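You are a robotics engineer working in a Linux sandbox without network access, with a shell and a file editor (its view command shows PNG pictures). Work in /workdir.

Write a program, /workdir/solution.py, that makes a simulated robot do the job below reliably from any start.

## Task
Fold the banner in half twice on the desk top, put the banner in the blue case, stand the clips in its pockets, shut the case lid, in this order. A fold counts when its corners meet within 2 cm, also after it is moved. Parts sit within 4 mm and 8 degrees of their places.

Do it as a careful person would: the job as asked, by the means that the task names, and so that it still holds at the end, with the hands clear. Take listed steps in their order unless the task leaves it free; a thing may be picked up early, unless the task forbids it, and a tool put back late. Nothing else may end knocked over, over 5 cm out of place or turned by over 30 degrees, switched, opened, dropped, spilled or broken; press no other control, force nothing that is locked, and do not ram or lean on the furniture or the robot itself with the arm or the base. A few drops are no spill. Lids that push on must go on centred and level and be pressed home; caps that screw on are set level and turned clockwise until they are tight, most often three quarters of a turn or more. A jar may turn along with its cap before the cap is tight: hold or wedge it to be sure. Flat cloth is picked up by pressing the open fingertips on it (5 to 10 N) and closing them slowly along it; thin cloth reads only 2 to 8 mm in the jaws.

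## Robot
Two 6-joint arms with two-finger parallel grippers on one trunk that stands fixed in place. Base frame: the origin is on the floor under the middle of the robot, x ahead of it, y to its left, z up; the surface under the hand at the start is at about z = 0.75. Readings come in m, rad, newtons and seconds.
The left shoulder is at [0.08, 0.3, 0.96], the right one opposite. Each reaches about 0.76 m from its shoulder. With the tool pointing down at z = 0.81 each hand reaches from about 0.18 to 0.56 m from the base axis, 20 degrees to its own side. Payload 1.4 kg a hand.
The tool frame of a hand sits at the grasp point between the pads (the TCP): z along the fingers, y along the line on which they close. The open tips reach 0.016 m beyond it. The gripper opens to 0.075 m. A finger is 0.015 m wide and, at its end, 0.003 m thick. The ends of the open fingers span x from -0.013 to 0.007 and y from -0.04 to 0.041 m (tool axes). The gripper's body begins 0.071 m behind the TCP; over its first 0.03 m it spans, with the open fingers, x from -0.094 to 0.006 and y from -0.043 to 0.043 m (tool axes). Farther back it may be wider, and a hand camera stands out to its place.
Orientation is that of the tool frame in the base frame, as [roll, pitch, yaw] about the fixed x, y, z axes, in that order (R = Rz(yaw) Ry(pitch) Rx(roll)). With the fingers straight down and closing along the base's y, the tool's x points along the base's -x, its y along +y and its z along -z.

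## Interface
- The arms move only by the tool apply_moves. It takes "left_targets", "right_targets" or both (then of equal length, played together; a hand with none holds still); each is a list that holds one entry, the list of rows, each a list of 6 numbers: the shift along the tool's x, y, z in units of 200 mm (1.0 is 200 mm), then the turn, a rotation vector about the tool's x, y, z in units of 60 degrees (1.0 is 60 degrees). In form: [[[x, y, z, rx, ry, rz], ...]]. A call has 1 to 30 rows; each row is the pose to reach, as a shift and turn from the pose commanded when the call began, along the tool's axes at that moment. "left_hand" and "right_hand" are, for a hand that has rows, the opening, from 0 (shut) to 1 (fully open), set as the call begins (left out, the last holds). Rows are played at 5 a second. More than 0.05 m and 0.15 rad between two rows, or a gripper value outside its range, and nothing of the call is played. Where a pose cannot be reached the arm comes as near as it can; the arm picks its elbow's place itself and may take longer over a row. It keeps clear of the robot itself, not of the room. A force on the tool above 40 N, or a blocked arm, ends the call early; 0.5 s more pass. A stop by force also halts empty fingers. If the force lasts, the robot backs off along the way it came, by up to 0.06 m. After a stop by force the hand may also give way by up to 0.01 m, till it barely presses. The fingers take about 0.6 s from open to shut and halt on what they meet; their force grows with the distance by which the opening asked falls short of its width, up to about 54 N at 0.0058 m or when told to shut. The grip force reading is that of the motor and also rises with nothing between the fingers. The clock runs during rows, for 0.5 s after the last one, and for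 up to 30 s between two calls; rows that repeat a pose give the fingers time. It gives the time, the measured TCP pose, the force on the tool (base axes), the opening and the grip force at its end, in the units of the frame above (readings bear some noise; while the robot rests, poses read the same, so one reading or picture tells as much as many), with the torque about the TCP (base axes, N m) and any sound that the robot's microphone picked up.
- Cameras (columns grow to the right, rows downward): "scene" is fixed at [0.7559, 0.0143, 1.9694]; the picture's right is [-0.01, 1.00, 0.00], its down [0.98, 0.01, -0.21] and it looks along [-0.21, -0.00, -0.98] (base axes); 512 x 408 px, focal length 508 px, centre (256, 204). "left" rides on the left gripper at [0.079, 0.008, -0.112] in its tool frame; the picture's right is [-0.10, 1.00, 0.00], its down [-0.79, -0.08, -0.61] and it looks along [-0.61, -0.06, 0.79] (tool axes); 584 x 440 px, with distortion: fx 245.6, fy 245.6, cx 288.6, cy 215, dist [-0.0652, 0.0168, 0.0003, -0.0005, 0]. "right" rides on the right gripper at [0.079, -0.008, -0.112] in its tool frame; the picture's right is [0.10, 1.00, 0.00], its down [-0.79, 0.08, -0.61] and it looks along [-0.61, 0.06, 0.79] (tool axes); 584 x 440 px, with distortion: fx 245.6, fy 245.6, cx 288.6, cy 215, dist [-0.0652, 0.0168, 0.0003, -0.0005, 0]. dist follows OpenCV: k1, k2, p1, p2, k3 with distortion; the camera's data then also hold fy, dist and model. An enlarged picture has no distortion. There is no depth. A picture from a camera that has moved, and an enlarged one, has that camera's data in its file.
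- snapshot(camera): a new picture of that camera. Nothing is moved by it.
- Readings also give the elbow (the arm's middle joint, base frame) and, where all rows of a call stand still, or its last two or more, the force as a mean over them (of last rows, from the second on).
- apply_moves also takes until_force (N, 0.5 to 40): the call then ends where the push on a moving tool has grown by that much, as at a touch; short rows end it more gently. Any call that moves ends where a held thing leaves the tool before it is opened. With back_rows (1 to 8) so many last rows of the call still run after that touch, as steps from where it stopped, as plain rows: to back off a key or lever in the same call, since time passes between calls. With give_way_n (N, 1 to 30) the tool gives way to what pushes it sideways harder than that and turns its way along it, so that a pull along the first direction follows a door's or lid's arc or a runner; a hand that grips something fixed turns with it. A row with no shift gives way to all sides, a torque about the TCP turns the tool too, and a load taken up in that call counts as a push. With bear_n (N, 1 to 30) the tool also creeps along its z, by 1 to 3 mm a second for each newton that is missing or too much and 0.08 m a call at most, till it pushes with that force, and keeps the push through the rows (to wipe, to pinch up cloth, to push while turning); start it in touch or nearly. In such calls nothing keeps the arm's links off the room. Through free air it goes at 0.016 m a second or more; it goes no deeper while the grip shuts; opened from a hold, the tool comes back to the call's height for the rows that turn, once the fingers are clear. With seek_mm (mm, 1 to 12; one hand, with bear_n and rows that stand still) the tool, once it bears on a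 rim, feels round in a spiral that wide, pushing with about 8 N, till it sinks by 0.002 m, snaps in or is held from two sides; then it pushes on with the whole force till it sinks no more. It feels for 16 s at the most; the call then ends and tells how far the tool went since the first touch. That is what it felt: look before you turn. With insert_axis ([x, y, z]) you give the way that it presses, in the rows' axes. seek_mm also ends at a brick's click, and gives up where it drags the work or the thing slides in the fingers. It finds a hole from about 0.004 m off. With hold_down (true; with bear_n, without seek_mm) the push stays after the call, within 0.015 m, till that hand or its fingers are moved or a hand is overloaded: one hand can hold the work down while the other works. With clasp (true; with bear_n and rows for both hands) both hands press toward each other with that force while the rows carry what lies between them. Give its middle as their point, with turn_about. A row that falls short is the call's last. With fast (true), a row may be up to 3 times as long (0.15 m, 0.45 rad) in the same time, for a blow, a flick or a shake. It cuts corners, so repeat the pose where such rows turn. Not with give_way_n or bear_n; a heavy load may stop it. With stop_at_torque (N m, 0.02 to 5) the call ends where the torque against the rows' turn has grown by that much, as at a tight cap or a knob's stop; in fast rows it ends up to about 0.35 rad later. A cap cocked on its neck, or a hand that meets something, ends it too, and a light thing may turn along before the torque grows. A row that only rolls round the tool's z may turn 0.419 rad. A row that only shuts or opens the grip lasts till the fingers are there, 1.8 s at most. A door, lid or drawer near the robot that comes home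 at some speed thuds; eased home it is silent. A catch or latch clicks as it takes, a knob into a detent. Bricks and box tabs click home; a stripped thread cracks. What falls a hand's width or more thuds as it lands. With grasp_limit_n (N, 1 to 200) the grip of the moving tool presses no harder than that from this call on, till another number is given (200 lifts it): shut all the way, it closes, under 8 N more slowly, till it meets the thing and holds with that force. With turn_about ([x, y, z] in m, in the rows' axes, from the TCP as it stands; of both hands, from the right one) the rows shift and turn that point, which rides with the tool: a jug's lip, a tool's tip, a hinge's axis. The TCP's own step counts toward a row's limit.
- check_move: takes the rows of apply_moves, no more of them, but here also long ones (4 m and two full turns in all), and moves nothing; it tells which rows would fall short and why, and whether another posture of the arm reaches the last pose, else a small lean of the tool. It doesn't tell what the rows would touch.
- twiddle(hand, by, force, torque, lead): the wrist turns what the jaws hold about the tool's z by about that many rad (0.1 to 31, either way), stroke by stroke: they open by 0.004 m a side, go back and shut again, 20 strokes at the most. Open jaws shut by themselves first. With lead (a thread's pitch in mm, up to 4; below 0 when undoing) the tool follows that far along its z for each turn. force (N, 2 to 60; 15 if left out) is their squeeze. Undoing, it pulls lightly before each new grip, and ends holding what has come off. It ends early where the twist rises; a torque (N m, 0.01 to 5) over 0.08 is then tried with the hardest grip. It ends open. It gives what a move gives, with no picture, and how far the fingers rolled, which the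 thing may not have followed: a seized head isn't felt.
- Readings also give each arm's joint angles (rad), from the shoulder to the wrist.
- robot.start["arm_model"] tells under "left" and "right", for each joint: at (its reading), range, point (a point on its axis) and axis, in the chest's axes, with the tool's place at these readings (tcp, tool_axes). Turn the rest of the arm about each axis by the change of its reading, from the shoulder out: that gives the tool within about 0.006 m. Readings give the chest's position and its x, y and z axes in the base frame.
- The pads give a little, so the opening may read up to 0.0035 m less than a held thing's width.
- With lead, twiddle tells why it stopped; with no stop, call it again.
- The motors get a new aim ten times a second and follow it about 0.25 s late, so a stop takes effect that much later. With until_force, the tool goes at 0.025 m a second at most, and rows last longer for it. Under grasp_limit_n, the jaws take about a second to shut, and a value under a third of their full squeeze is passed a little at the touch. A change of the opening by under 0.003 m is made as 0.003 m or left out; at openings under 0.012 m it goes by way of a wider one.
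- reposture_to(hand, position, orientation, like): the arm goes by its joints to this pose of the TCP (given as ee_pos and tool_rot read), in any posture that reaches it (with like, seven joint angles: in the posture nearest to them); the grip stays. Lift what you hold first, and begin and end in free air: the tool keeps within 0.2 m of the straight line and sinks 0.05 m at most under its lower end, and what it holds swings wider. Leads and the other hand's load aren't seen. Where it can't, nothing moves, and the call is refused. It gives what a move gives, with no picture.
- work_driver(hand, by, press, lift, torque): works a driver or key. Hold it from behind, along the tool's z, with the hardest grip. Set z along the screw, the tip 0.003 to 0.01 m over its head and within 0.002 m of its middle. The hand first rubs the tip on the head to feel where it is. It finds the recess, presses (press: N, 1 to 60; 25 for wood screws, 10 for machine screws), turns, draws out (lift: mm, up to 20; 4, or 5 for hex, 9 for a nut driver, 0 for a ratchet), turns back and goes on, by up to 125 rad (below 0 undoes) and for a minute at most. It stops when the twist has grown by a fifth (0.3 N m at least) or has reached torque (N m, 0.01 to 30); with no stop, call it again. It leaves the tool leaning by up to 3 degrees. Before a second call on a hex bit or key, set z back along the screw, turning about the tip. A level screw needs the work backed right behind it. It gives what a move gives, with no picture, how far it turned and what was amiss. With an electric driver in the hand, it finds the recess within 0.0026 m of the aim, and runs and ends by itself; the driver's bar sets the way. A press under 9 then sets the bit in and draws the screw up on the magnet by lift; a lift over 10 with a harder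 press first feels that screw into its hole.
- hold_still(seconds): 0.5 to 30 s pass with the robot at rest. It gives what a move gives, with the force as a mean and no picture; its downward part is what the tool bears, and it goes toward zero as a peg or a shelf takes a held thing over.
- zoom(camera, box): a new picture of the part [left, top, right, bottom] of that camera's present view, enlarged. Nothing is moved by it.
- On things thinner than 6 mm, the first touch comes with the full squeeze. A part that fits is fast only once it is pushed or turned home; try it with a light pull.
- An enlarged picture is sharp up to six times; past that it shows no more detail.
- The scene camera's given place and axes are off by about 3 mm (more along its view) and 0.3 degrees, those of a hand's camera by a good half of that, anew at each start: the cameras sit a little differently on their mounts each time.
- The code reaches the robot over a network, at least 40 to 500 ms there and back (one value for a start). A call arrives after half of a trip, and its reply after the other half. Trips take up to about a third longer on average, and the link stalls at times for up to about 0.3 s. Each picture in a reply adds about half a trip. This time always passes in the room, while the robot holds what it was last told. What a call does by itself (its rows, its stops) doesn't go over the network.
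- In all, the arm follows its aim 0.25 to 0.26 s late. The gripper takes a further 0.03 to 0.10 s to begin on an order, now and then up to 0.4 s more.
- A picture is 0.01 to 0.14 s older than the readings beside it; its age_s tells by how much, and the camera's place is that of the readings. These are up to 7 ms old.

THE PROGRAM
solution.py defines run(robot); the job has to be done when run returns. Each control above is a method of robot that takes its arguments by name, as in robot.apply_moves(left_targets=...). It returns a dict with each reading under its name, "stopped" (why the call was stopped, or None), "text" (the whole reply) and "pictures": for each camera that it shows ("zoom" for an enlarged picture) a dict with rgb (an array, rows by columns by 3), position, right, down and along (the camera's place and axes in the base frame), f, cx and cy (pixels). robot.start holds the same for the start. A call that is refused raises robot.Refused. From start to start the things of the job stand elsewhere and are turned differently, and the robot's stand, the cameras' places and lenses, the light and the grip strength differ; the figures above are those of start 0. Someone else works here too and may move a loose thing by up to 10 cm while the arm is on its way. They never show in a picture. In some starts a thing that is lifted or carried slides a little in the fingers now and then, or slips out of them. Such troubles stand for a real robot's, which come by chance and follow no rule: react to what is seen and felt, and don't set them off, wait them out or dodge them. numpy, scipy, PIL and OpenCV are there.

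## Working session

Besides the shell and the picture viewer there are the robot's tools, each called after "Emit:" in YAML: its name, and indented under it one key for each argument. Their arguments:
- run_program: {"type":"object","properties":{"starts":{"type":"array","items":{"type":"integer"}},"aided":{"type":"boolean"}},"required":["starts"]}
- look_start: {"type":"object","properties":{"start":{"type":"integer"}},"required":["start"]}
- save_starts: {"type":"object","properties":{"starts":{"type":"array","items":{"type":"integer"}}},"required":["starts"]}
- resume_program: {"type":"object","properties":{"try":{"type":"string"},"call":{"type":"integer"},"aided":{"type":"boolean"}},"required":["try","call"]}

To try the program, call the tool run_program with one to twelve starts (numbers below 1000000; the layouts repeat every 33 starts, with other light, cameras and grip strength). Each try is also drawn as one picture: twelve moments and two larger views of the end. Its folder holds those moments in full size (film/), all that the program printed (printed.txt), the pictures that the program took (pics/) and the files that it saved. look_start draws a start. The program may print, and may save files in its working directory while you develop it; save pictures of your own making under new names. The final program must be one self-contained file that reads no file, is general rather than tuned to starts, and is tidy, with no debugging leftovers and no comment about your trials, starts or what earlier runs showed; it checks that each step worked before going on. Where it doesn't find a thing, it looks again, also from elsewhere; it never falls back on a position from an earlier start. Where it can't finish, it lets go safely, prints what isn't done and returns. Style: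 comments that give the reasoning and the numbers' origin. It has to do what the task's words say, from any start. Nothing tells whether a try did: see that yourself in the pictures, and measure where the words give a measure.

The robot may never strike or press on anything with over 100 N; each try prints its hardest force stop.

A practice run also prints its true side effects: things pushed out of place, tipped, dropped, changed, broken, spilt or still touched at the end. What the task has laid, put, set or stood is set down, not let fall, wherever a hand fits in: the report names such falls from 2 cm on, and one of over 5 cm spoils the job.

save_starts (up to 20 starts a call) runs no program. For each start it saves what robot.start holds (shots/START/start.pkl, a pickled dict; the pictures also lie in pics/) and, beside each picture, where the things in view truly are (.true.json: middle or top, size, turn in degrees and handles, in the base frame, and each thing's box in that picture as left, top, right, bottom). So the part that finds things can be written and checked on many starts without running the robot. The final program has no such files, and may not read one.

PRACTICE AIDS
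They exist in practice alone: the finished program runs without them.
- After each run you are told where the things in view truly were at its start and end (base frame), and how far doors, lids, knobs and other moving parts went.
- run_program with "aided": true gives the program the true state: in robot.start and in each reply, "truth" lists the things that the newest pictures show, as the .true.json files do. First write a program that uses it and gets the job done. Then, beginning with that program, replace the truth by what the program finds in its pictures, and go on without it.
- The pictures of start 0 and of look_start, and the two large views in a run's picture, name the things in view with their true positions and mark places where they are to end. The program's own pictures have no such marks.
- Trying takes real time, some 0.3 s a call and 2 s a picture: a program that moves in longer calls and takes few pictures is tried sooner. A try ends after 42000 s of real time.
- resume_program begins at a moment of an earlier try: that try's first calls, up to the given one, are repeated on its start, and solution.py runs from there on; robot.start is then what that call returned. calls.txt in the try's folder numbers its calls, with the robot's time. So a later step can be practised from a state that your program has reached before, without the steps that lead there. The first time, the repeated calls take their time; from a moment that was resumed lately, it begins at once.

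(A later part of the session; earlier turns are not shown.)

Emit:
run_program:
  starts: [0,1,2,3,4,5,6,10,13,16,22,24]
  aided: true

```text
start 0: the program ran to its end; ended at 356 s after 209 calls; force stops 6, the hardest at 56 N; side effects: none; picture: runs/020_start0/film.png
truly, at the start (base frame, m): banner middle [0.558, 0.104, 0.769], its own corners [[0.41, 0.13, 0.774], [0.492, 0.093, 0.751], [0.665, 0.091, 0.751], [0.648, 0.201, 0.751]], 28% lying open; desk top top [0.535, 0.01, 0.75], turned -90.0 degrees; banner case top [0.466, -0.315, 0.754], turned -90.0 degrees; orange banner clip middle [0.506, 0.49, 0.765], turned -175.0 degrees; orange banner clip middle [0.563, 0.251, 0.765], turned 34.0 degrees; orange banner clip middle [0.606, 0.327, 0.765], turned -106.0 degrees; orange banner clip middle [0.433, 0.323, 0.765], turned -97.0 degrees; case lid middle [0.601, -0.315, 0.924], turned to 105.0 degrees (shut 0.0, open 105.0); blue case middle [0.435, -0.315, 0.772], turned -90.0 degrees
truly, at the end (base frame, m): banner middle [0.474, 0.047, 0.752], its own corners [[0.276, 0.168, 0.76], [0.32, -0.107, 0.751], [0.522, -0.087, 0.757], [0.513, 0.201, 0.76]], 74% lying open; desk top top [0.535, 0.01, 0.75], turned -90.0 degrees; banner case top [0.465, -0.315, 0.754], turned -90.0 degrees; orange banner clip middle [0.506, 0.49, 0.765], turned -175.0 degrees; orange banner clip middle [0.565, 0.475, 0.765], turned 19.0 degrees; orange banner clip middle [0.366, 0.464, 0.765], turned -152.0 degrees; orange banner clip middle [0.296, 0.463, 0.765], turned -145.0 degrees; case lid middle [0.601, -0.315, 0.924], turned to 105.0 degrees (shut 0.0, open 105.0); blue case middle [0.435, -0.315, 0.772], turned -90.0 degrees
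truly, parts that move: case lid turns from 0 (shut) to 105 (open) degrees: 105 at the start, 105 to 105 on the way, 105 at the end; right cable flap turns from 0 (shut) to 100 (open) degrees: -0 at the start, -0 to -0 on the way, -0 at the end

start 1: the program ran to its end; ended at 253 s after 196 calls; force stops 0; side effects: banner is still touched; picture: runs/020_start1/film.png
truly, at the start (base frame, m): banner middle [0.502, 0.054, 0.767], its own corners [[0.371, 0.095, 0.752], [0.44, 0.039, 0.752], [0.577, 0.075, 0.751], [0.599, 0.141, 0.752]], 26% lying open; desk top top [0.535, 0.01, 0.75], turned -90.0 degrees; banner case top [0.466, -0.315, 0.754], turned -90.0 degrees; orange banner clip middle [0.315, 0.32, 0.765], turned 0.0 degrees; orange banner clip middle [0.495, 0.275, 0.765], turned 41.0 degrees; orange banner clip middle [0.507, 0.459, 0.765], turned 25.0 degrees; orange banner clip middle [0.372, 0.443, 0.765], turned -131.0 degrees; case lid middle [0.601, -0.315, 0.924], turned to 105.0 degrees (shut 0.0, open 105.0); blue case middle [0.435, -0.315, 0.772], turned -90.0 degrees
truly, at the end (base frame, m): banner middle [0.303, 0.262, 0.824], its own corners [[0.268, 0.357, 1.046], [0.27, 0.388, 0.78], [0.404, 0.066, 0.751], [0.298, 0.221, 0.751]], 28% lying open; desk top top [0.535, 0.01, 0.75], turned -90.0 degrees; banner case top [0.466, -0.315, 0.754], turned -90.0 degrees; orange banner clip middle [0.294, 0.479, 0.765], turned 37.0 degrees; orange banner clip middle [0.57, 0.485, 0.765], turned 20.0 degrees; orange banner clip middle [0.507, 0.459, 0.765], turned 25.0 degrees; orange banner clip middle [0.372, 0.443, 0.765], turned -131.0 degrees; case lid middle [0.601, -0.315, 0.924], turned to 105.0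 degrees (shut 0.0, open 105.0); blue case middle [0.435, -0.315, 0.772], turned -90.0 degrees
truly, parts that move: case lid turns from 0 (shut) to 105 (open) degrees: 105 at the start, 105 to 105 on the way, 105 at the end; right cable flap turns from 0 (shut) to 100 (open) degrees: -0 at the start, -0 to -0 on the way, -0 at the end

start 2: the program ran to its end; ended at 252 s after 147 calls; force stops 1, the hardest at 52 N; side effects: banner is still touched; picture: runs/020_start2/film.png
truly, at the start (base frame, m): banner middle [0.403, 0.177, 0.772], its own corners [[0.264, 0.204, 0.766], [0.35, 0.17, 0.751], [0.477, 0.211, 0.751], [0.357, 0.166, 0.805]], 22% lying open; desk top top [0.485, 0.06, 0.75], turned -90.0 degrees; banner case top [0.416, -0.265, 0.754], turned -90.0 degrees; orange banner clip middle [0.333, 0.458, 0.765], turned 155.0 degrees; orange banner clip middle [0.248, 0.49, 0.765], turned 132.0 degrees; orange banner clip middle [0.393, 0.419, 0.765], turned -73.0 degrees; orange banner clip middle [0.65, 0.471, 0.765], turned 80.0 degrees; case lid middle [0.551, -0.265, 0.924], turned to 105.0 degrees (shut 0.0, open 105.0); blue case middle [0.385, -0.265, 0.772], turned -90.0 degrees; sheet of paper middle [0.37, 0.872, 0.75], its own corners [[0.483, 1.015, 0.75], [0.273, 1.026, 0.75], [0.257, 0.729, 0.75], [0.467, 0.718, 0.75]], 100% lying open; sheet of paper middle [0.455, 0.903, 0.751], its own corners [[0.61, 0.809, 0.75], [0.596, 1.018, 0.75], [0.3, 0.997, 0.751], [0.314, 0.788, 0.751]], 100% lying open
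truly, at the end (base frame, m): banner middle [0.33, 0.123, 0.756], its own corners [[0.413, -0.121, 0.765], [0.323, 0.078, 0.751], [0.392, 0.326, 0.752], [0.183, 0.198, 0.735]], 42% lying open; desk top top [0.485, 0.06, 0.75], turned -90.0 degrees; banner case top [0.413, -0.287, 0.754], turned -93.0 degrees; orange banner clip middle [0.333, 0.458, 0.765], turned 155.0 degrees; orange banner clip middle [0.248, 0.49, 0.765], turned 132.0 degrees; orange banner clip middle [0.358, 0.521, 0.765], turned 34.0 degrees; orange banner clip middle [0.65, 0.471, 0.765], turned 80.0 degrees; case lid middle [0.548, -0.294, 0.924], turned to 105.0 degrees (shut 0.0, open 105.0); blue case middle [0.382, -0.286, 0.772], turned -93.0 degrees; right cable flap middle [0.792, 0.301, 0.752], turned to -0.0 degrees (shut 0.0, open 100.0)
truly, parts that move: case lid turns from 0 (shut) to 105 (open) degrees: 105 at the start, 105 to 105 on the way, 105 at the end; right cable flap turns from 0 (shut) to 100 (open) degrees: -0 at the start, -0 to -0 on the way, -0 at the end

start 3: the program ran to its end; ended at 315 s after 239 calls; force stops 0; side effects: banner is still touched; picture: runs/020_start3/film.png
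truly, at the start (base frame, m): banner middle [0.485, 0.092, 0.773], its own corners [[0.355, 0.111, 0.76], [0.431, 0.087, 0.751], [0.589, 0.081, 0.751], [0.458, 0.128, 0.796]], 23% lying open; desk top top [0.535, 0.01, 0.75], turned -90.0 degrees; banner case top [0.466, -0.315, 0.754], turned -90.0 degrees; orange banner clip middle [0.365, 0.334, 0.765], turned -121.0 degrees; orange banner clip middle [0.458, 0.289, 0.765], turned -152.0 degrees; orange banner clip middle [0.317, 0.443, 0.765], turned 8.0 degrees; orange banner clip middle [0.527, 0.344, 0.765], turned 117.0 degrees; case lid middle [0.601, -0.315, 0.924], turned to 105.0 degrees (shut 0.0, open 105.0); blue case middle [0.435, -0.315, 0.772], turned -90.0 degrees
truly, at the end (base frame, m): banner middle [0.262, 0.08, 1.01], its own corners [[0.245, 0.351, 1.057], [0.255, 0.138, 0.881], [0.249, -0.173, 1.054], [0.265, 0.018, 0.864]], 15% lying open; desk top top [0.535, 0.01, 0.75], turned -90.0 degrees; banner case top [0.466, -0.315, 0.754], turned -90.0 degrees; orange banner clip middle [0.363, 0.48, 0.765], turned -151.0 degrees; orange banner clip middle [0.428, 0.484, 0.765], turned -160.0 degrees; orange banner clip middle [0.317, 0.443, 0.765], turned 8.0 degrees; orange banner clip middle [0.482, 0.483, 0.765], turned -158.0 degrees; case lid middle [0.601, -0.315, 0.924], turned to 105.0 degrees (shut 0.0, open 105.0); blue case middle [0.435, -0.315, 0.772], turned -90.0 degrees
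truly, parts that move: case lid turns from 0 (shut) to 105 (open) degrees: 105 at the start, 105 to 105 on the way, 105 at the end; right cable flap turns from 0 (shut) to 100 (open) degrees: -0 at the start, -0 to -0 on the way, -0 at the end

start 4: the program ran to its end; ended at 1084 s after 639 calls; force stops 0; side effects: none; picture: runs/020_start4/film.png
truly, at the start (base frame, m): banner middle [0.518, 0.002, 0.77], its own corners [[0.384, 0.037, 0.776], [0.457, -0.007, 0.75], [0.636, -0.019, 0.751], [0.621, 0.103, 0.752]], 25% lying open; desk top top [0.585, -0.14, 0.75], turned -90.0 degrees; banner case top [0.516, -0.465, 0.754], turned -90.0 degrees; orange banner clip middle [0.538, 0.104, 0.765], turned 60.0 degrees; orange banner clip middle [0.405, 0.137, 0.765], turned 7.0 degrees; orange banner clip middle [0.371, 0.272, 0.765], turned 7.0 degrees; orange banner clip middle [0.447, 0.213, 0.765], turned -106.0 degrees; case lid middle [0.651, -0.465, 0.924], turned to 105.0 degrees (shut 0.0, open 105.0); blue case middle [0.485, -0.465, 0.772], turned -90.0 degrees; sheet of paper middle [0.47, 0.672, 0.75], its own corners [[0.583, 0.815, 0.75], [0.373, 0.826, 0.75], [0.357, 0.529, 0.75], [0.567, 0.518, 0.75]], 100% lying open; sheet of paper middle [0.555, 0.703, 0.751], its own corners [[0.71, 0.609, 0.75], [0.696, 0.818, 0.75], [0.4, 0.797, 0.751], [0.414, 0.588, 0.751]], 100% lying open
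truly, at the end (base frame, m): banner middle [0.512, -0.024, 0.752], its own corners [[0.64, 0.118, 0.756], [0.609, -0.15, 0.771], [0.329, -0.165, 0.762], [0.346, 0.103, 0.751]], 75% lying open; desk top top [0.585, -0.14, 0.75], turned -90.0 degrees; banner case top [0.516, -0.465, 0.754], turned -90.0 degrees; orange banner clip middle [0.595, 0.312, 0.765], turned 2.0 degrees; orange banner clip middle [0.512, 0.313, 0.765], turned 2.0 degrees; orange banner clip middle [0.39, -0.374, 0.769], turned -92.0 degrees; orange banner clip middle [0.433, 0.309, 0.765], turned 3.0 degrees; case lid middle [0.651, -0.465, 0.924], turned to 105.0 degrees (shut 0.0, open 105.0); blue case middle [0.485, -0.465, 0.772], turned -90.0 degrees; sheet of paper middle [0.47, 0.672, 0.75], its own corners [[0.583, 0.815, 0.75], [0.373, 0.826, 0.75], [0.357, 0.529, 0.75], [0.567, 0.518, 0.75]], 100% lying open
truly, parts that move: case lid turns from 0 (shut) to 105 (open) degrees: 105 at the start, 105 to 105 on the way, 105 at the end; right cable flap turns from 0 (shut) to 100 (open) degrees: -0 at the start, -0 to -0 on the way, -0 at the end

start 5: the program ran to its end; ended at 529 s after 307 calls; force stops 0; side effects: none; picture: runs/020_start5/film.png
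truly, at the start (base frame, m): banner middle [0.571, -0.041, 0.766], its own corners [[0.43, -0.028, 0.779], [0.504, -0.056, 0.752], [0.67, -0.058, 0.751], [0.693, 0.071, 0.751]], 32% lying open; desk top top [0.585, -0.14, 0.75], turned -90.0 degrees; banner case top [0.516, -0.465, 0.754], turned -90.0 degrees; orange banner clip middle [0.542, 0.171, 0.765], turned -94.0 degrees; orange banner clip middle [0.361, 0.077, 0.765], turned 74.0 degrees; orange banner clip middle [0.729, 0.115, 0.765], turned -40.0 degrees; orange banner clip middle [0.405, 0.329, 0.765], turned 99.0 degrees; case lid middle [0.651, -0.465, 0.924], turned to 105.0 degrees (shut 0.0, open 105.0); blue case middle [0.485, -0.465, 0.772], turned -90.0 degrees; sheet of paper middle [0.47, 0.672, 0.75], its own corners [[0.583, 0.815, 0.75], [0.373, 0.826, 0.75], [0.357, 0.529, 0.75], [0.567, 0.518, 0.75]], 100% lying open
truly, at the end (base frame, m): banner middle [0.569, -0.018, 0.755], its own corners [[0.664, 0.173, 0.751], [0.431, 0.136, 0.751], [0.49, -0.245, 0.752], [0.603, -0.162, 0.751]], 74% lying open; desk top top [0.585, -0.14, 0.75], turned -90.0 degrees; banner case top [0.516, -0.465, 0.754], turned -90.0 degrees; orange banner clip middle [0.543, 0.321, 0.765], turned 3.0 degrees; orange banner clip middle [0.481, 0.325, 0.765], turned -176.0 degrees; orange banner clip middle [0.729, 0.115, 0.765], turned -40.0 degrees; orange banner clip middle [0.405, 0.329, 0.765], turned 99.0 degrees; case lid middle [0.651, -0.465, 0.924], turned to 105.0 degrees (shut 0.0, open 105.0); blue case middle [0.485, -0.465, 0.772], turned -90.0 degrees; right cable flap middle [0.892, 0.101, 0.752], turned to -0.0 degrees (shut 0.0, open 100.0)
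truly, parts that move: case lid turns from 0 (shut) to 105 (open) degrees: 105 at the start, 105 to 105 on the way, 105 at the end; right cable flap turns from 0 (shut) to 100 (open) degrees: -0 at the start, -0 to -0 on the way, -0 at the end

start 6: the program ran to its end; ended at 1371 s after 912 calls; force stops 1, the hardest at 40 N; side effects: none; picture: runs/020_start6/film.png
truly, at the start (base frame, m): banner middle [0.586, 0.134, 0.766], its own corners [[0.461, 0.215, 0.751], [0.523, 0.143, 0.752], [0.676, 0.11, 0.751], [0.687, 0.161, 0.754]], 29% lying open; desk top top [0.535, 0.06, 0.75], turned -90.0 degrees; banner case top [0.466, -0.265, 0.754], turned -90.0 degrees; orange banner clip middle [0.454, 0.322, 0.765], turned 140.0 degrees; orange banner clip middle [0.333, 0.47, 0.765], turned 138.0 degrees; orange banner clip middle [0.721, 0.351, 0.765], turned -114.0 degrees; orange banner clip middle [0.581, 0.269, 0.765], turned 169.0 degrees; case lid middle [0.601, -0.265, 0.924], turned to 105.0 degrees (shut 0.0, open 105.0); blue case middle [0.435, -0.265, 0.772], turned -90.0 degrees
truly, at the end (base frame, m): banner middle [0.477, 0.118, 0.753], its own corners [[0.557, 0.245, 0.751], [0.499, -0.002, 0.751], [0.338, -0.03, 0.751], [0.299, 0.251, 0.751]], 71% lying open; desk top top [0.535, 0.06, 0.75], turned -90.0 degrees; banner case top [0.466, -0.265, 0.754], turned -90.0 degrees; orange banner clip middle [0.394, 0.51, 0.765], turned -147.0 degrees; orange banner clip middle [0.308, -0.055, 0.765], turned 45.0 degrees; orange banner clip middle [0.721, 0.351, 0.765], turned -114.0 degrees; orange banner clip middle [0.47, 0.512, 0.765], turned 119.0 degrees; case lid middle [0.602, -0.265, 0.924], turned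 to 105.0 degrees (shut 0.0, open 105.0); blue case middle [0.435, -0.265, 0.772], turned -90.0 degrees
truly, parts that move: case lid turns from 0 (shut) to 105 (open) degrees: 105 at the start, 105 to 105 on the way, 105 at the end; right cable flap turns from 0 (shut) to 100 (open) degrees: -0 at the start, -0 to -0 on the way, -0 at the end

start 10: the program ran to its end; ended at 255 s after 138 calls; force stops 0; side effects: none; picture: runs/020_start10/film.png
truly, at the start (base frame, m): banner middle [0.577, 0.201, 0.773], its own corners [[0.451, 0.269, 0.766], [0.519, 0.205, 0.751], [0.685, 0.155, 0.763], [0.591, 0.252, 0.796]], 22% lying open; desk top top [0.585, 0.06, 0.75], turned -90.0 degrees; banner case top [0.516, -0.265, 0.754], turned -90.0 degrees; orange banner clip middle [0.564, 0.467, 0.765], turned -133.0 degrees; orange banner clip middle [0.546, 0.291, 0.765], turned -87.0 degrees; orange banner clip middle [0.536, 0.391, 0.765], turned 101.0 degrees; orange banner clip middle [0.431, 0.424, 0.765], turned -120.0 degrees; case lid middle [0.651, -0.265, 0.924], turned to 105.0 degrees (shut 0.0, open 105.0); blue case middle [0.485, -0.265, 0.772], turned -90.0 degrees; sheet of paper middle [0.47, 0.872, 0.75], its own corners [[0.583, 1.015, 0.75], [0.373, 1.026, 0.75], [0.357, 0.729, 0.75], [0.567, 0.718, 0.75]], 100% lying open; sheet of paper middle [0.555, 0.903, 0.751], its own corners [[0.71, 0.809, 0.75], [0.696, 1.018, 0.75], [0.4, 0.997, 0.751], [0.414, 0.788, 0.751]], 100% lying open
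truly, at the end (base frame, m): banner middle [0.528, 0.044, 0.753], its own corners [[0.594, -0.087, 0.772], [0.577, 0.176, 0.752], [0.368, 0.194, 0.751], [0.345, -0.096, 0.751]], 69% lying open; desk top top [0.585, 0.06, 0.75], turned -90.0 degrees; banner case top [0.516, -0.265, 0.754], turned -90.0 degrees; orange banner clip middle [0.564, 0.489, 0.765], turned -144.0 degrees; orange banner clip middle [0.485, 0.522, 0.765], turned -71.0 degrees; orange banner clip middle [0.431, 0.523, 0.765], turned 32.0 degrees; orange banner clip middle [0.358, 0.523, 0.765], turned -142.0 degrees; case lid middle [0.651, -0.265, 0.924], turned to 105.0 degrees (shut 0.0, open 105.0); place card middle [0.4, -0.79, 0.751], turned -85.0 degrees; blue case middle [0.485, -0.265, 0.772], turned -90.0 degrees
truly, parts that move: case lid turns from 0 (shut) to 105 (open) degrees: 105 at the start, 105 to 105 on the way, 105 at the end; right cable flap turns from 0 (shut) to 100 (open) degrees: -0 at the start, -0 to -0 on the way, -0 at the end

start 13: the program ran to its end; ended at 184 s after 116 calls; force stops 2, the hardest at 43 N; side effects: banner is still touched; picture: runs/020_start13/film.png
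truly, at the start (base frame, m): banner middle [0.577, 0.269, 0.772], its own corners [[0.463, 0.358, 0.768], [0.511, 0.295, 0.751], [0.641, 0.271, 0.751], [0.55, 0.27, 0.801]], 23% lying open; desk top top [0.535, 0.21, 0.75], turned -90.0 degrees; banner case top [0.466, -0.115, 0.754], turned -90.0 degrees; orange banner clip middle [0.415, 0.672, 0.765], turned 101.0 degrees; orange banner clip middle [0.465, 0.528, 0.765], turned 62.0 degrees; orange banner clip middle [0.305, 0.642, 0.765], turned 136.0 degrees; orange banner clip middle [0.424, 0.595, 0.765], turned -1.0 degrees; case lid middle [0.601, -0.115, 0.924], turned to 105.0 degrees (shut 0.0, open 105.0); blue case middle [0.435, -0.115, 0.772], turned -90.0 degrees; place card middle [0.35, -0.64, 0.751], turned -85.0 degrees
truly, at the end (base frame, m): banner middle [0.272, -0.061, 0.97], its own corners [[0.248, -0.082, 1.196], [0.226, -0.112, 0.915], [0.31, 0.014, 0.756], [0.25, -0.067, 0.849]], 9% lying open; desk top top [0.535, 0.21, 0.75], turned -90.0 degrees; banner case top [0.466, -0.115, 0.754], turned -90.0 degrees; orange banner clip middle [0.415, 0.672, 0.765], turned 101.0 degrees; orange banner clip middle [0.542, 0.671, 0.765], turned 37.0 degrees; orange banner clip middle [0.305, 0.642, 0.765], turned 136.0 degrees; orange banner clip middle [0.483, 0.666, 0.765], turned 42.0 degrees; case lid middle [0.601, -0.115, 0.924], turned to 105.0 degrees (shut 0.0, open 105.0)
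truly, parts that move: case lid turns from 0 (shut) to 105 (open) degrees: 105 at the start, 105 to 105 on the way, 105 at the end; right cable flap turns from 0 (shut) to 100 (open) degrees: -0 at the start, -0 to -0 on the way, -0 at the end

start 16: the program ran to its end; ended at 147 s after 108 calls; force stops 0; side effects: banner is still touched; picture: runs/020_start16/film.png
truly, at the start (base frame, m): banner middle [0.549, -0.15, 0.768], its own corners [[0.43, -0.039, 0.76], [0.481, -0.119, 0.752], [0.619, -0.169, 0.751], [0.628, -0.154, 0.779]], 30% lying open; desk top top [0.535, -0.19, 0.75], turned -90.0 degrees; banner case top [0.466, -0.515, 0.754], turned -90.0 degrees; orange banner clip middle [0.374, 0.218, 0.765], turned 79.0 degrees; orange banner clip middle [0.294, 0.238, 0.765], turned 21.0 degrees; orange banner clip middle [0.278, 0.095, 0.765], turned -92.0 degrees; orange banner clip middle [0.437, 0.115, 0.765], turned 17.0 degrees; case lid middle [0.601, -0.515, 0.924], turned to 105.0 degrees (shut 0.0, open 105.0); blue case middle [0.435, -0.515, 0.772], turned -90.0 degrees; sheet of paper middle [0.42, 0.622, 0.75], its own corners [[0.533, 0.765, 0.75], [0.323, 0.776, 0.75], [0.307, 0.479, 0.75], [0.517, 0.468, 0.75]], 100% lying open; sheet of paper middle [0.505, 0.653, 0.751], its own corners [[0.66, 0.559, 0.75], [0.646, 0.768, 0.75], [0.35, 0.747, 0.751], [0.364, 0.538, 0.751]], 100% lying open; wipes canister middle [0.795, 0.492, 0.963], turned 57.0 degrees
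truly, at the end (base frame, m): banner middle [0.455, 0.171, 0.838], its own corners [[0.438, 0.249, 1.072], [0.47, 0.285, 0.797], [0.479, -0.033, 0.751], [0.39, 0.111, 0.751]], 30% lying open; desk top top [0.535, -0.19, 0.75], turned -90.0 degrees; banner case top [0.466, -0.515, 0.754], turned -90.0 degrees; orange banner clip middle [0.374, 0.218, 0.765], turned 79.0 degrees; orange banner clip middle [0.294, 0.238, 0.765], turned 21.0 degrees; orange banner clip middle [0.411, 0.279, 0.765], turned -3.0 degrees; orange banner clip middle [0.475, 0.285, 0.765], turned -2.0 degrees; case lid middle [0.601, -0.515, 0.924], turned to 105.0 degrees (shut 0.0, open 105.0); blue case middle [0.435, -0.515, 0.772], turned -90.0 degrees
truly, parts that move: case lid turns from 0 (shut) to 105 (open) degrees: 105 at the start, 105 to 105 on the way, 105 at the end; right cable flap turns from 0 (shut) to 100 (open) degrees: -0 at the start, -0 to -0 on the way, -0 at the end

start 22: the program ran to its end; ended at 222 s after 163 calls; force stops 0; side effects: none; picture: runs/020_start22/film.png
truly, at the start (base frame, m): banner middle [0.576, 0.241, 0.776], its own corners [[0.449, 0.252, 0.764], [0.527, 0.222, 0.751], [0.679, 0.235, 0.751], [0.529, 0.251, 0.796]], 20% lying open; desk top top [0.585, 0.11, 0.75], turned -90.0 degrees; banner case top [0.516, -0.215, 0.754], turned -90.0 degrees; orange banner clip middle [0.548, 0.368, 0.765], turned -28.0 degrees; orange banner clip middle [0.51, 0.431, 0.765], turned 24.0 degrees; orange banner clip middle [0.391, 0.423, 0.765], turned 112.0 degrees; orange banner clip middle [0.683, 0.386, 0.765], turned 155.0 degrees; case lid middle [0.651, -0.215, 0.924], turned to 105.0 degrees (shut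 0.0, open 105.0); blue case middle [0.485, -0.215, 0.772], turned -90.0 degrees; sheet of paper middle [0.47, 0.922, 0.75], its own corners [[0.583, 1.065, 0.75], [0.373, 1.076, 0.75], [0.357, 0.779, 0.75], [0.567, 0.768, 0.75]], 100% lying open
truly, at the end (base frame, m): banner middle [0.501, 0.153, 0.768], its own corners [[0.495, 0.325, 0.751], [0.521, 0.16, 0.755], [0.479, 0.031, 0.751], [0.58, 0.057, 0.77]], 24% lying open; desk top top [0.585, 0.11, 0.75], turned -90.0 degrees; banner case top [0.516, -0.215, 0.754], turned -90.0 degrees; orange banner clip middle [0.51, 0.565, 0.765], turned 32.0 degrees; orange banner clip middle [0.436, 0.57, 0.765], turned 36.0 degrees; orange banner clip middle [0.362, 0.563, 0.765], turned -137.0 degrees; orange banner clip middle [0.592, 0.564, 0.765], turned -154.0 degrees; case lid middle [0.651, -0.215, 0.924], turned to 105.0 degrees (shut 0.0, open 105.0); blue case middle [0.485, -0.215, 0.772], turned -90.0 degrees
truly, parts that move: case lid turns from 0 (shut) to 105 (open) degrees: 105 at the start, 105 to 105 on the way, 105 at the end; right cable flap turns from 0 (shut) to 100 (open) degrees: -0 at the start, -0 to -0 on the way, -0 at the end

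start 24: the program ran to its end; ended at 209 s after 156 calls; force stops 0; side effects: none; picture: runs/020_start24/film.png
truly, at the start (base frame, m): banner middle [0.439, 0.193, 0.768], its own corners [[0.354, 0.311, 0.776], [0.39, 0.231, 0.752], [0.498, 0.137, 0.751], [0.498, 0.192, 0.751]], 26% lying open; desk top top [0.485, 0.16, 0.75], turned -90.0 degrees; banner case top [0.416, -0.165, 0.754], turned -90.0 degrees; orange banner clip middle [0.589, 0.512, 0.765], turned 33.0 degrees; orange banner clip middle [0.233, 0.399, 0.765], turned -40.0 degrees; orange banner clip middle [0.422, 0.415, 0.765], turned -89.0 degrees; orange banner clip middle [0.348, 0.501, 0.765], turned 169.0 degrees; case lid middle [0.551, -0.165, 0.924], turned to 105.0 degrees (shut 0.0, open 105.0); blue case middle [0.385, -0.165, 0.772], turned -90.0 degrees; place card middle [0.3, -0.69, 0.751], turned -85.0 degrees; right cable flap middle [0.792, 0.401, 0.752], turned to -0.0 degrees (shut 0.0, open 100.0)
truly, at the end (base frame, m): banner middle [0.278, 0.161, 0.726], its own corners [[0.192, 0.357, 0.657], [0.211, 0.086, 0.588], [0.424, 0.003, 0.755], [0.481, 0.211, 0.751]], 58% lying open; desk top top [0.485, 0.16, 0.75], turned -90.0 degrees; banner case top [0.416, -0.165, 0.754], turned -90.0 degrees; orange banner clip middle [0.455, 0.621, 0.765], turned 41.0 degrees; orange banner clip middle [0.246, 0.618, 0.765], turned 60.0 degrees; orange banner clip middle [0.386, 0.621, 0.765], turned -135.0 degrees; orange banner clip middle [0.32, 0.62, 0.765], turned -128.0 degrees; case lid middle [0.551, -0.165, 0.924], turned to 105.0 degrees (shut 0.0, open 105.0); blue case middle [0.385, -0.165, 0.772], turned -90.0 degrees
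truly, parts that move: case lid turns from 0 (shut) to 105 (open) degrees: 105 at the start, 105 to 105 on the way, 105 at the end; right cable flap turns from 0 (shut) to 100 (open) degrees: -0 at the start, -0 to -0 on the way, -0 at the end
```

```bash
cd /workdir; for n in 0 1 2 3 5 10 13 16 22 24; do echo "== $n"; tail -n 4 runs/020_start$n/log.txt | cut -c1-200; done
```

```text
== 0
    _pickle.dump(dict(n=a.robot.n,A=A,E=E,ov=ov,case=vars(e.case),first=vars(e.first_case),extra=extra,t=a.robot.t),open(f'ck_{tag}.pkl','wb'))
    ~~~~~~~~~~~~^^^^^^^^^^^^^^^^^^^^^^^^^^^^^^^^^^^^^^^^^^^^^^^^^^^^^^^^^^^^^^^^^^^^^^^^^^^^^^^^^^^^^^^^^^^^^^^^^^^^^^^^^^^^^^^^^^^^^^^^^^^^^^^
_pickle.PicklingError: Can't pickle <class '<run_path>.Tip'>: import of module '<run_path>' failed

== 1
    return next((lane for lane in lanes if room(lane) > 0), max(lanes, key=lambda lane: lane.origin[1]))
                                                            ~~~^^^^^^^^^^^^^^^^^^^^^^^^^^^^^^^^^^^^^^^^
ValueError: max() iterable argument is empty

== 2
Refused: row 1 steps farther than a row can; nothing moved

== 3
    return next((lane for lane in lanes if room(lane) > 0), max(lanes, key=lambda lane: lane.origin[1]))
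                                                            ~~~^^^^^^^^^^^^^^^^^^^^^^^^^^^^^^^^^^^^^^^^
ValueError: max() iterable argument is empty

== 5
Refused: row 1 steps farther than a row can; nothing moved

== 10
    _pickle.dump(dict(n=a.robot.n,A=A,E=E,ov=ov,case=vars(e.case),first=vars(e.first_case),extra=extra,t=a.robot.t),open(f'ck_{tag}.pkl','wb'))
    ~~~~~~~~~~~~^^^^^^^^^^^^^^^^^^^^^^^^^^^^^^^^^^^^^^^^^^^^^^^^^^^^^^^^^^^^^^^^^^^^^^^^^^^^^^^^^^^^^^^^^^^^^^^^^^^^^^^^^^^^^^^^^^^^^^^^^^^^^^^
_pickle.PicklingError: Can't pickle <class '<run_path>.Tip'>: import of module '<run_path>' failed

== 13
    return next((lane for lane in lanes if room(lane) > 0), max(lanes, key=lambda lane: lane.origin[1]))
                                                            ~~~^^^^^^^^^^^^^^^^^^^^^^^^^^^^^^^^^^^^^^^^
ValueError: max() iterable argument is empty

== 16
    return next((lane for lane in lanes if room(lane) > 0), max(lanes, key=lambda lane: lane.origin[1]))
                                                            ~~~^^^^^^^^^^^^^^^^^^^^^^^^^^^^^^^^^^^^^^^^
ValueError: max() iterable argument is empty

== 22
Refused: row 1 steps farther than a row can; nothing moved

== 24
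Refused: row 1 steps farther than a row can; nothing moved
```

```bash
cd /workdir; for n in 0 1 2 3; do echo "== $n"; grep -vE "^\[[0-9.|]*\] (cal|case|clips|sight|gap|put|checkpoint)" runs/020_start$n/log.txt | grep -vE "^\s+(~|\^)" | cut -c1-175; done
```

```text
== 0
[34.6|94] pick l [437,326] yaw 83 tilt 0.0 twist 0.0 off [-1,-1,-1]
[53.0|147] pick l [610,327] yaw 74 tilt 0.5 twist 0.0 off [-16,1,-5]
[72.3|205] pick l [570,252] yaw 33 tilt 0.3 twist 0.0 off [-2,1,-1]
[83.7|244]   ban  [[410,130,24],[492,93,1],[665,91,1],[648,201,1]] 0.28 62 [93,173,111,249]
[83.7|244] ROUND diagonal None
[96.6|327] pinch l [425,129] ang 66 yaw -81 tilt 0.0 askew 0  press -1,1,-2 shut 28,-1,-2 up 22,1,21 gap 0.0018
[106.3|433]    single corners-left [[0,0,2],[0,1,-23],[-4,-7,-44],[-1,2,-34]]
[109.8|459]   ban  [[378,241,210],[364,193,1],[351,-149,1],[339,82,1]] 0.36 210 [215,342,231,265]
[120.5|534] STOP apply_moves stopped in row 2 (right hand): the held thing left the tool; the commanded pose is now the measured one
[122.0|534] pinch r [353,-146] ang 86 yaw 135 tilt 0.0 askew 20  press 2,-3,2 shut 33,-15,2 up 26,-3,28 gap 0.0
[133.2|624] pinch r [353,-146] ang 86 yaw 135 tilt 0.0 askew 20  press -0,-1,1 shut 37,-8,2 up 34,-2,30 gap 0.0018
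[144.4|704] taut 491 held 0.5
[149.6|750]    shaken corners-left [[1,-1,1],[1,-17,-20],[-1,-50,-1],[2,-30,-23]]
[159.7|825]   ban  [[556,391,14],[344,207,1],[561,-109,12],[333,70,1]] 0.59 20 [281,383,290,391]
[159.7|825] ROUND edge 0.5
[172.0|875] pinch l [559,390] ang 46 yaw 62 tilt 0.0 askew 90  press 1,0,-1 shut 2,7,-2 up 5,-4,27 gap 0.0018
[172.0|878] pinch r [349,207] ang 99 yaw 90 tilt 0.4 askew 0  press -5,-2,10 shut 19,13,11 up 18,0,14 gap 0.0
[183.6|956] pinch r [349,207] ang 99 yaw 90 tilt 0.4 askew 0  press 3,7,14 shut 33,21,12 up 28,10,36 gap 0.0015
[190.3|1005] taut 222 held 0.3
[196.0|1050]    shaken corners-left [[-1,1,1],[0,-21,-7],[0,-28,-39],[-1,0,-38]]
[206.8|1120]   ban  [[514,104,20],[493,-132,1],[273,-188,1],[286,101,1]] 0.74 29 [238,227,289,229]
[206.8|1120] edge [286,103] [271,-185] off -12 bends 4 missing [6,3]
[206.8|1120] ROUND edge 0.3
[213.2|1144] STOP apply_moves stopped in row 3 (right hand): the force on the tool passed its limit at 44 N (the readings are from after the stop); the commanded pose is now t
[215.0|1153] STOP apply_moves stopped in row 1 (right hand): the force on the tool passed its limit at 55 N (the readings are from after the stop); the commanded pose is now t
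[216.3|1164] STOP apply_moves stopped in row 1 (right hand): the force on the tool passed its limit at 56 N (the readings are from after the stop); the commanded pose is now t
[218.9|1176] pinch l [290,99] ang 103 yaw 41 tilt 0.0 askew 0  press -1,-2,-0 shut -3,-1,-2 up 25,2,30 gap 0.0007
[218.9|1180] pinch r [276,-186] ang 90 yaw 129 tilt 0.0 askew 10  press -3,2,3 shut -8,1,3 up 19,1,23 gap 0.0
[224.7|1228] STOP apply_moves stopped in row 1 (right hand): the force on the tool passed its limit at 40 N (the readings are from after the stop); the commanded pose is now t
[225.9|1240] STOP apply_moves stopped in row 1 (right hand): the force on the tool passed its limit at 48 N (the readings are from after the stop); the commanded pose is now t
[227.3|1253] STOP apply_moves stopped in row 1 (right hand): the force on the tool passed its limit at 48 N (the readings are from after the stop); the commanded pose is now t
[229.9|1266] pinch r [276,-186] ang 90 yaw 129 tilt 0.0 askew 10  press -7,-0,-1 shut 23,-8,4 up 8,2,22 gap 0.002
[229.9|1298] STOP apply_moves stopped in row 10 (left hand): the held thing left the tool; the commanded pose is now the measured one
[243.7|1377]   ban  [[380,75,2],[450,-136,3],[411,-42,16],[420,-62,1]] 0.28 47 [222,103,27,143]
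[243.7|1377] ROUND diagonal None
[255.4|1436] pinch l [379,73] ang 82 yaw -25 tilt 0.0 askew 0  press 1,-0,-2 shut 13,4,-2 up 19,3,23 gap 0.0015
[264.7|1514]    single corners-left [[0,-1,0],[0,-1,-26],[5,-5,-48],[-3,2,-39]]
[268.3|1539]   ban  [[355,245,191],[381,225,1],[406,-161,1],[391,-6,1]] 0.3 191 [193,387,156,317]
[279.5|1613] pinch r [408,-159] ang 86 yaw 46 tilt 0.0 askew 20  press 2,-1,2 shut 1,-3,2 up 18,-2,23 gap 0.0
[284.6|1665] STOP apply_moves stopped in row 1 (right hand): the held thing left the tool; the commanded pose is now the measured one
[286.6|1678] STOP apply_moves stopped in row 1 (right hand): the held thing left the tool; the commanded pose is now the measured one
[291.4|1698] pinch r [408,-159] ang 86 yaw 46 tilt 0.0 askew 20  press -1,1,1 shut 13,-2,1 up 24,-3,22 gap 0.0018
[300.4|1759] taut 481 held 0.5
[306.0|1805]    shaken corners-left [[0,0,-1],[4,-17,-22],[2,-49,-1],[4,-32,-22]]
[316.4|1879]   ban  [[539,343,25],[347,174,1],[543,-123,2],[319,33,11]] 0.56 28 [257,356,273,380]
[316.4|1879] ROUND edge 0.5
[328.5|1941] pinch l [320,33] ang 104 yaw -81 tilt 0.0 askew 0  press 0,2,-0 shut 23,2,-1 up 18,-5,31 gap 0.0013
[328.5|1944] pinch r [540,-124] ang 92 yaw 53 tilt 0.2 askew 30  press 1,-1,3 shut 2,-8,4 up 22,5,13 gap 0.0018
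[338.9|2014] taut 280 held 0.3
[344.6|2055]    shaken corners-left [[2,-5,-40],[5,-32,-36],[-1,-30,-2],[0,0,0]]
[354.9|2126]   ban  [[276,168,10],[320,-107,1],[522,-87,7],[513,201,10]] 0.74 18 [279,203,288,239]
[354.9|2126] edge [274,167] [322,-110] off -18 bends 4 missing [3,5]
[354.9|2126] Traceback (most recent call last):
  File "solution.py", line 2128, in run
    try: main(Spy(robot))
  File "solution.py", line 2225, in main
    checkpoint('flat',a,e,corners)
  File "solution.py", line 2147, in checkpoint
    _pickle.dump(dict(n=a.robot.n,A=A,E=E,ov=ov,case=vars(e.case),first=vars(e.first_case),extra=extra,t=a.robot.t),open(f'ck_{tag}.pkl','wb'))
_pickle.PicklingError: Can't pickle <class '<run_path>.Tip'>: import of module '<run_path>' failed

== 1
[26.0|79] pick l [319,318] yaw -1 tilt 0.0 twist 0.0 off [-1,1,-2]
[40.5|124] pick l [501,274] yaw 40 tilt 0.3 twist 0.0 off [-1,0,1]
[50.2|157]   ban  [[371,95,2],[440,39,2],[577,75,1],[599,141,2]] 0.26 65 [89,142,70,233]
[50.2|157] ROUND diagonal None
[60.2|218] pinch l [374,95] ang 89 yaw -109 tilt 0.0 askew 0  press -2,-0,1 shut 29,2,1 up 23,2,25 gap 0.0016
[68.9|288]    single corners-left [[-1,0,1],[0,3,-23],[-1,-3,-47],[0,3,-36]]
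[71.8|312]   ban  [[367,245,212],[353,157,2],[383,-152,1],[398,34,1]] 0.39 212 [228,310,187,300]
[80.0|388] pinch r [385,-151] ang 88 yaw 24 tilt 0.0 askew 30  press 0,1,0 shut 8,-0,0 up 20,-1,23 gap 0.0018
[86.5|462] taut 485 held 0.5
[91.5|501]    shaken corners-left [[1,0,1],[1,-15,-20],[5,-47,-1],[9,-32,-18]]
[100.3|554]   ban  [[528,402,16],[344,214,1],[573,-88,5],[457,55,1]] 0.53 23 [263,379,184,355]
[100.3|554] ROUND edge 0.5
[110.3|601] pinch l [532,401] ang 41 yaw 52 tilt 0.0 askew 80  press 1,0,1 shut 4,4,-1 up 2,-0,19 gap 0.0
[110.3|603] pinch r [347,210] ang 99 yaw 93 tilt 0.5 askew 0  press -4,1,8 shut 28,15,9 up 20,3,20 gap 0.0002
[118.5|662] pinch l [532,401] ang 41 yaw 52 tilt 0.0 askew 80  press -0,-0,1 shut 9,5,-1 up 5,-1,20 gap 0.0
[118.5|663] pinch r [347,210] ang 99 yaw 93 tilt 0.5 askew 0  press -1,1,9 shut 23,14,8 up 23,4,18 gap 0.0014
[125.2|697]   ban  [[543,401,2],[366,228,8],[576,-89,4],[457,55,1]] 0.52 21 [248,380,187,357]
[125.2|697] ROUND diagonal None
[134.1|741] pinch l [547,396] ang 48 yaw 57 tilt 0.0 askew 80  press 0,-0,-0 shut 3,2,-0 up 4,-2,17 gap 0.0002
[142.2|789] pinch l [547,396] ang 48 yaw 57 tilt 0.0 askew 80  press 1,1,-1 shut -10,1,-1 up 2,-0,17 gap 0.0026
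[151.0|879]    single corners-left [[0,-1,1],[6,2,-23],[2,-3,-47],[1,1,-37]]
[153.9|902]   ban  [[370,245,199],[317,277,2],[348,-101,1],[359,90,0]] 0.32 213 [206,379,191,252]
[159.0|947] STOP apply_moves stopped in row 1 (right hand): the held thing left the tool; the commanded pose is now the measured one
[163.1|964] pinch r [349,-100] ang 84 yaw -18 tilt 0.0 askew 0  press -3,5,0 shut 22,-2,1 up 27,-4,27 gap 0.0018
[168.8|1014] taut 437 held 0.5
[173.9|1057]    shaken corners-left [[1,0,0],[-1,-8,-20],[0,-42,-1],[7,-27,-20]]
[182.7|1120]   ban  [[550,381,5],[359,263,7],[518,-92,2],[431,87,1]] 0.5 39 [225,389,199,317]
[182.7|1120] ROUND edge 0.5
[193.1|1175] pinch l [554,374] ang 38 yaw 19 tilt 0.0 askew 80  press -1,2,2 shut 2,10,2 up 5,4,28 gap 0.0016
[193.1|1176] pinch r [360,262] ang 93 yaw 75 tilt 0.6 askew 0  press 3,3,45 shut 24,-14,19 up 28,-2,94 gap 0.0
[201.2|1241] pinch r [360,262] ang 93 yaw 75 tilt 0.6 askew 0  press -1,-2,45 shut 23,-13,25 up 38,-8,91 gap 0.0
[207.6|1271]   ban  [[530,393,9],[359,263,7],[518,-92,2],[431,87,1]] 0.51 32 [215,389,199,322]
[207.6|1271] ROUND diagonal None
[216.1|1316] pinch l [530,391] ang 72 yaw -15 tilt 0.0 askew 0  press -0,1,1 shut 9,4,1 up 20,3,27 gap 0.0016
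[225.4|1389]    single corners-left [[0,-1,0],[-1,4,-26],[3,-5,-48],[-3,1,-39]]
[228.3|1412]   ban  [[355,245,200],[357,183,1],[452,-153,1],[379,19,1]] 0.37 200 [208,349,187,302]
[236.9|1473] pinch r [452,-153] ang 87 yaw 36 tilt 0.0 askew 40  press -2,-1,27 shut 15,-2,24 up 22,-3,72 gap 0.0
[244.9|1538] pinch r [452,-153] ang 87 yaw 36 tilt 0.0 askew 40  press 0,-3,28 shut 25,-1,24 up 28,-2,71 gap 0.001
[253.0|1600] taut 525 held 0.5
[253.0|1600] Traceback (most recent call last):
  File "solution.py", line 2128, in run
    try: main(Spy(robot))
  File "solution.py", line 2223, in main
    corners=cloth.spread(6-2*attempt,clips.clear_lane)
  File "solution.py", line 1548, in spread
    laid = self.hang_and_lay(SHORT if edges else DIAGONAL) if holding else None
  File "solution.py", line 1521, in hang_and_lay
    lane = self.lane_for(grasp, self.lanes(grasp.span + 2 * GRIP_INSET, 0.04 if held == DIAGONAL else 0.07, far), stations[-2:])
  File "solution.py", line 1368, in lane_for
    return next((lane for lane in lanes if room(lane) > 0), max(lanes, key=lambda lane: lane.origin[1]))
ValueError: max() iterable argument is empty

== 2
[37.0|100] pick l [406,412] yaw -73 tilt 0.0 twist 3.1 off [-2,0,0]
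[49.5|146]   ban  [[264,204,16],[350,170,1],[477,211,1],[357,166,55]] 0.22 80 [94,133,139,108]
[49.5|146] ROUND diagonal None
[62.8|214] pinch l [274,196] ang 27 yaw -17 tilt 0.0 askew 90  press 1,-3,3 shut -7,-3,2 up 1,7,26 gap 0.0013
[72.1|291]    single corners-left [[-2,-2,0],[-4,-4,-25],[5,-9,-44],[-6,-6,-33]]
[75.8|327]   ban  [[304,305,181],[285,161,21],[380,-29,6],[297,85,14]] 0.25 205 [216,213,141,276]
[87.0|434] pinch r [393,-33] ang 50 yaw -14 tilt 0.0 askew 0  press -1,-0,0 shut 25,-8,1 up 22,1,20 gap 0.0016
[98.3|516] taut 482 held 0.5
[104.1|560]    shaken corners-left [[0,1,-2],[8,-15,-21],[8,-46,1],[8,-28,-22]]
[115.3|628]   ban  [[479,484,23],[314,275,1],[532,-8,1],[307,162,1]] 0.59 23 [267,357,282,366]
[115.3|628] ROUND edge 0.5
[128.8|686] pinch l [489,480] ang 100 yaw -6 tilt 0.0 askew 0  press 2,0,7 shut 1,5,6 up 20,-2,16 gap 0.0013
[128.8|690] pinch r [312,289] ang 133 yaw 73 tilt 0.7 askew 0  press -0,4,13 shut 17,21,13 up 16,5,19 gap 0.0019
[137.5|761] taut 242 held 0.3
[143.0|817]    shaken corners-left [[-1,1,1],[-1,-26,-2],[1,-27,-40],[0,1,-38]]
[154.1|889]   ban  [[543,152,19],[483,-89,15],[221,-130,1],[231,157,1]] 0.7 28 [248,266,287,313]
[154.1|889] edge [237,157] [227,-133] off -10 bends 4 missing [5,4]
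[154.1|889] ROUND edge 0.3
[165.1|936] pinch l [241,153] ang 100 yaw 42 tilt 0.0 askew 0  press -4,-2,2 shut -7,-4,1 up 14,1,50 gap 0.0
[165.1|939] pinch r [230,-131] ang 89 yaw 84 tilt 0.0 askew 50  press -3,-3,1 shut 10,-3,0 up 19,1,36 gap 0.0016
[176.9|1023] pinch l [241,153] ang 100 yaw 42 tilt 0.0 askew 0  press -3,-0,2 shut 32,-2,1 up 21,0,47 gap 0.0003
[184.3|1067]   ban  [[538,158,1],[483,-89,15],[225,-120,3],[223,139,2]] 0.68 20 [253,260,259,316]
[184.3|1067] ROUND diagonal None
[198.2|1123] pinch l [237,-122] ang 96 yaw -55 tilt 0.1 askew 0  press 3,0,9 shut 10,-3,9 up 18,12,44 gap 0.0016
[208.0|1197]    single corners-left [[-4,-11,-47],[-4,1,-36],[0,-2,3],[-9,0,-24]]
[211.7|1225]   ban  [[226,-41,8],[309,155,9],[323,309,219],[214,300,1]] 0.39 219 [213,261,244,341]
[223.1|1298] pinch r [232,-42] ang 80 yaw -46 tilt 0.0 askew 10  press 0,-2,1 shut 31,1,2 up 24,1,37 gap 0.0016
[230.0|1350] taut 437 held 0.5
[235.2|1396]    shaken corners-left [[-4,-42,-5],[-2,-26,-26],[2,1,0],[-6,-7,-23]]
[240.1|1449] STOP apply_moves stopped in row 1 (right hand): the force on the tool passed its limit at 52 N (the readings are from after the stop); the commanded pose is now t
[241.2|1449] TIGHT ROUTE right 0.004 -0.014
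[242.3|1464]   ban  [[413,-121,15],[323,78,1],[392,326,2],[183,198,-15]] 0.42 31 [219,257,246,394]
[242.3|1464] ROUND edge 0.5
[244.9|1496]   ban  [[413,-121,15],[323,78,1],[392,326,2],[183,198,-15]] 0.42 31 [219,257,246,394]
[244.9|1496] ROUND diagonal None
[251.3|1543] ands)
  File "solution.py", line 1316, in _press_and_close
    arms.play({p.hand: [p.pose(-PINCH_DEPTH, shifts[p.hand], share)] for p in pinches},
              {p.hand: p.opening * (1 - share) for p in pinches}, grasp_limit_n=30)
  File "solution.py", line 293, in play
    self.state = self.robot.apply_moves(**options)
  File "solution.py", line 2120, in g
    out=f(*a,**kw); s.n+=1
Refused: row 1 steps farther than a row can; nothing moved

== 3
[27.0|76] pick l [386,321] yaw 55 tilt 0.0 twist 0.0 off [-3,0,1]
[45.4|129] pick l [477,273] yaw 26 tilt 0.0 twist 0.0 off [-3,0,1]
[64.7|185] pick l [546,328] yaw -64 tilt 0.0 twist 3.1 off [-6,0,2]
[92.6|262]   ban  [[355,111,10],[431,87,1],[589,81,1],[458,128,46]] 0.23 84 [80,158,146,110]
[92.6|262] ROUND diagonal None
[101.4|312] pinch l [362,107] ang 63 yaw -66 tilt 0.0 askew 0  press -4,1,8 shut -2,1,8 up 15,-4,24 gap 0.0
[108.6|405] STOP apply_moves stopped in row 1 (left hand): the held thing left the tool; the commanded pose is now the measured one
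[109.7|405] pinch l [362,107] ang 63 yaw -66 tilt 0.0 askew 0  press -2,1,8 shut 1,0,7 up 2,0,8 gap 0.0
[131.8|476]   ban  [[385,113,10],[438,89,1],[589,81,1],[466,130,48]] 0.22 83 [59,151,140,91]
[131.8|476] ROUND diagonal None
[141.3|530] pinch l [411,68] ang 101 yaw -57 tilt 0.0 askew 0  press -0,-1,10 shut 28,-6,11 up 22,-2,21 gap 0.0
[150.0|598] pinch l [411,68] ang 101 yaw -57 tilt 0.0 askew 0  press -0,-0,10 shut 31,-6,11 up 32,-1,21 gap 0.0
[171.8|661]   ban  [[420,123,1],[477,112,1],[582,81,1],[647,178,1]] 0.33 56 [58,109,117,234]
[171.8|661] ROUND diagonal None
[183.8|751] STOP apply_moves stopped in row 2 (left hand): the held thing left the tool; the commanded pose is now the measured one
[185.5|751] pinch l [424,114] ang 48 yaw 60 tilt 0.0 askew 90  press 0,-4,6 shut 11,2,6 up 2,-2,28 gap 0.0
[193.3|821] pinch l [424,114] ang 48 yaw 60 tilt 0.0 askew 90  press -1,-1,6 shut -14,-2,5 up -1,1,24 gap 0.012
[202.6|891]    single corners-left [[1,-1,-4],[-1,-2,-23],[3,-4,-40],[-2,-1,-29]]
[205.4|915]   ban  [[315,254,175],[367,145,2],[403,-87,5],[339,107,1]] 0.28 211 [211,235,204,229]
[213.8|975] pinch r [408,-90] ang 51 yaw 26 tilt 0.0 askew 0  press -3,-3,-2 shut 8,-10,-1 up 18,-14,22 gap 0.0015
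[220.7|1028] taut 457 held 0.5
[225.7|1068]    shaken corners-left [[-3,1,-3],[-1,-11,-21],[2,-44,-1],[1,-25,-20]]
[233.7|1123]   ban  [[476,404,1],[334,240,1],[536,-67,6],[363,111,4]] 0.57 30 [217,368,248,314]
[233.7|1123] ROUND edge 0.5
[243.9|1173] pinch l [365,105] ang 104 yaw -86 tilt 0.0 askew 0  press -4,-2,9 shut -24,-2,7 up 17,-3,26 gap 0.0
[243.9|1174] pinch r [535,-71] ang 69 yaw -6 tilt 0.2 askew 0  press -1,2,0 shut 18,-9,1 up 23,-3,30 gap 0.0
[252.2|1223] pinch l [365,105] ang 104 yaw -86 tilt 0.0 askew 0  press -1,0,9 shut 24,-2,8 up 35,-5,27 gap 0.0018
[252.2|1225] pinch r [535,-71] ang 69 yaw -6 tilt 0.2 askew 0  press -5,7,-3 shut 26,-8,1 up 29,-12,39 gap 0.0
[276.4|1304]   ban  [[483,406,1],[333,235,1],[568,-32,1],[379,115,3]] 0.55 28 [227,356,239,309]
[276.4|1304] ROUND diagonal None
[285.4|1351] pinch l [495,394] ang 87 yaw 11 tilt 0.0 askew 0  press 3,1,10 shut -9,1,8 up 21,-1,19 gap 0.0013
[294.4|1416]    single corners-left [[0,-1,0],[2,-9,-23],[0,-6,-46],[-1,-1,-35]]
[297.2|1439]   ban  [[352,248,188],[387,137,0],[392,-171,2],[383,22,1]] 0.37 190 [221,308,193,295]
[303.8|1494] STOP apply_moves stopped in row 1 (right hand): the held thing left the tool; the commanded pose is now the measured one
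[307.8|1516] pinch r [388,-176] ang 94 yaw 125 tilt 0.0 askew 40  press -2,1,-2 shut 31,-14,-2 up 23,-3,25 gap 0.002
[314.9|1570] taut 510 held 0.5
[314.9|1570] Traceback (most recent call last):
  File "solution.py", line 2128, in run
    try: main(Spy(robot))
  File "solution.py", line 2223, in main
    corners=cloth.spread(6-2*attempt,clips.clear_lane)
  File "solution.py", line 1548, in spread
    laid = self.hang_and_lay(SHORT if edges else DIAGONAL) if holding else None
  File "solution.py", line 1521, in hang_and_lay
    lane = self.lane_for(grasp, self.lanes(grasp.span + 2 * GRIP_INSET, 0.04 if held == DIAGONAL else 0.07, far), stations[-2:])
  File "solution.py", line 1368, in lane_for
    return next((lane for lane in lanes if room(lane) > 0), max(lanes, key=lambda lane: lane.origin[1]))
ValueError: max() iterable argument is empty
```

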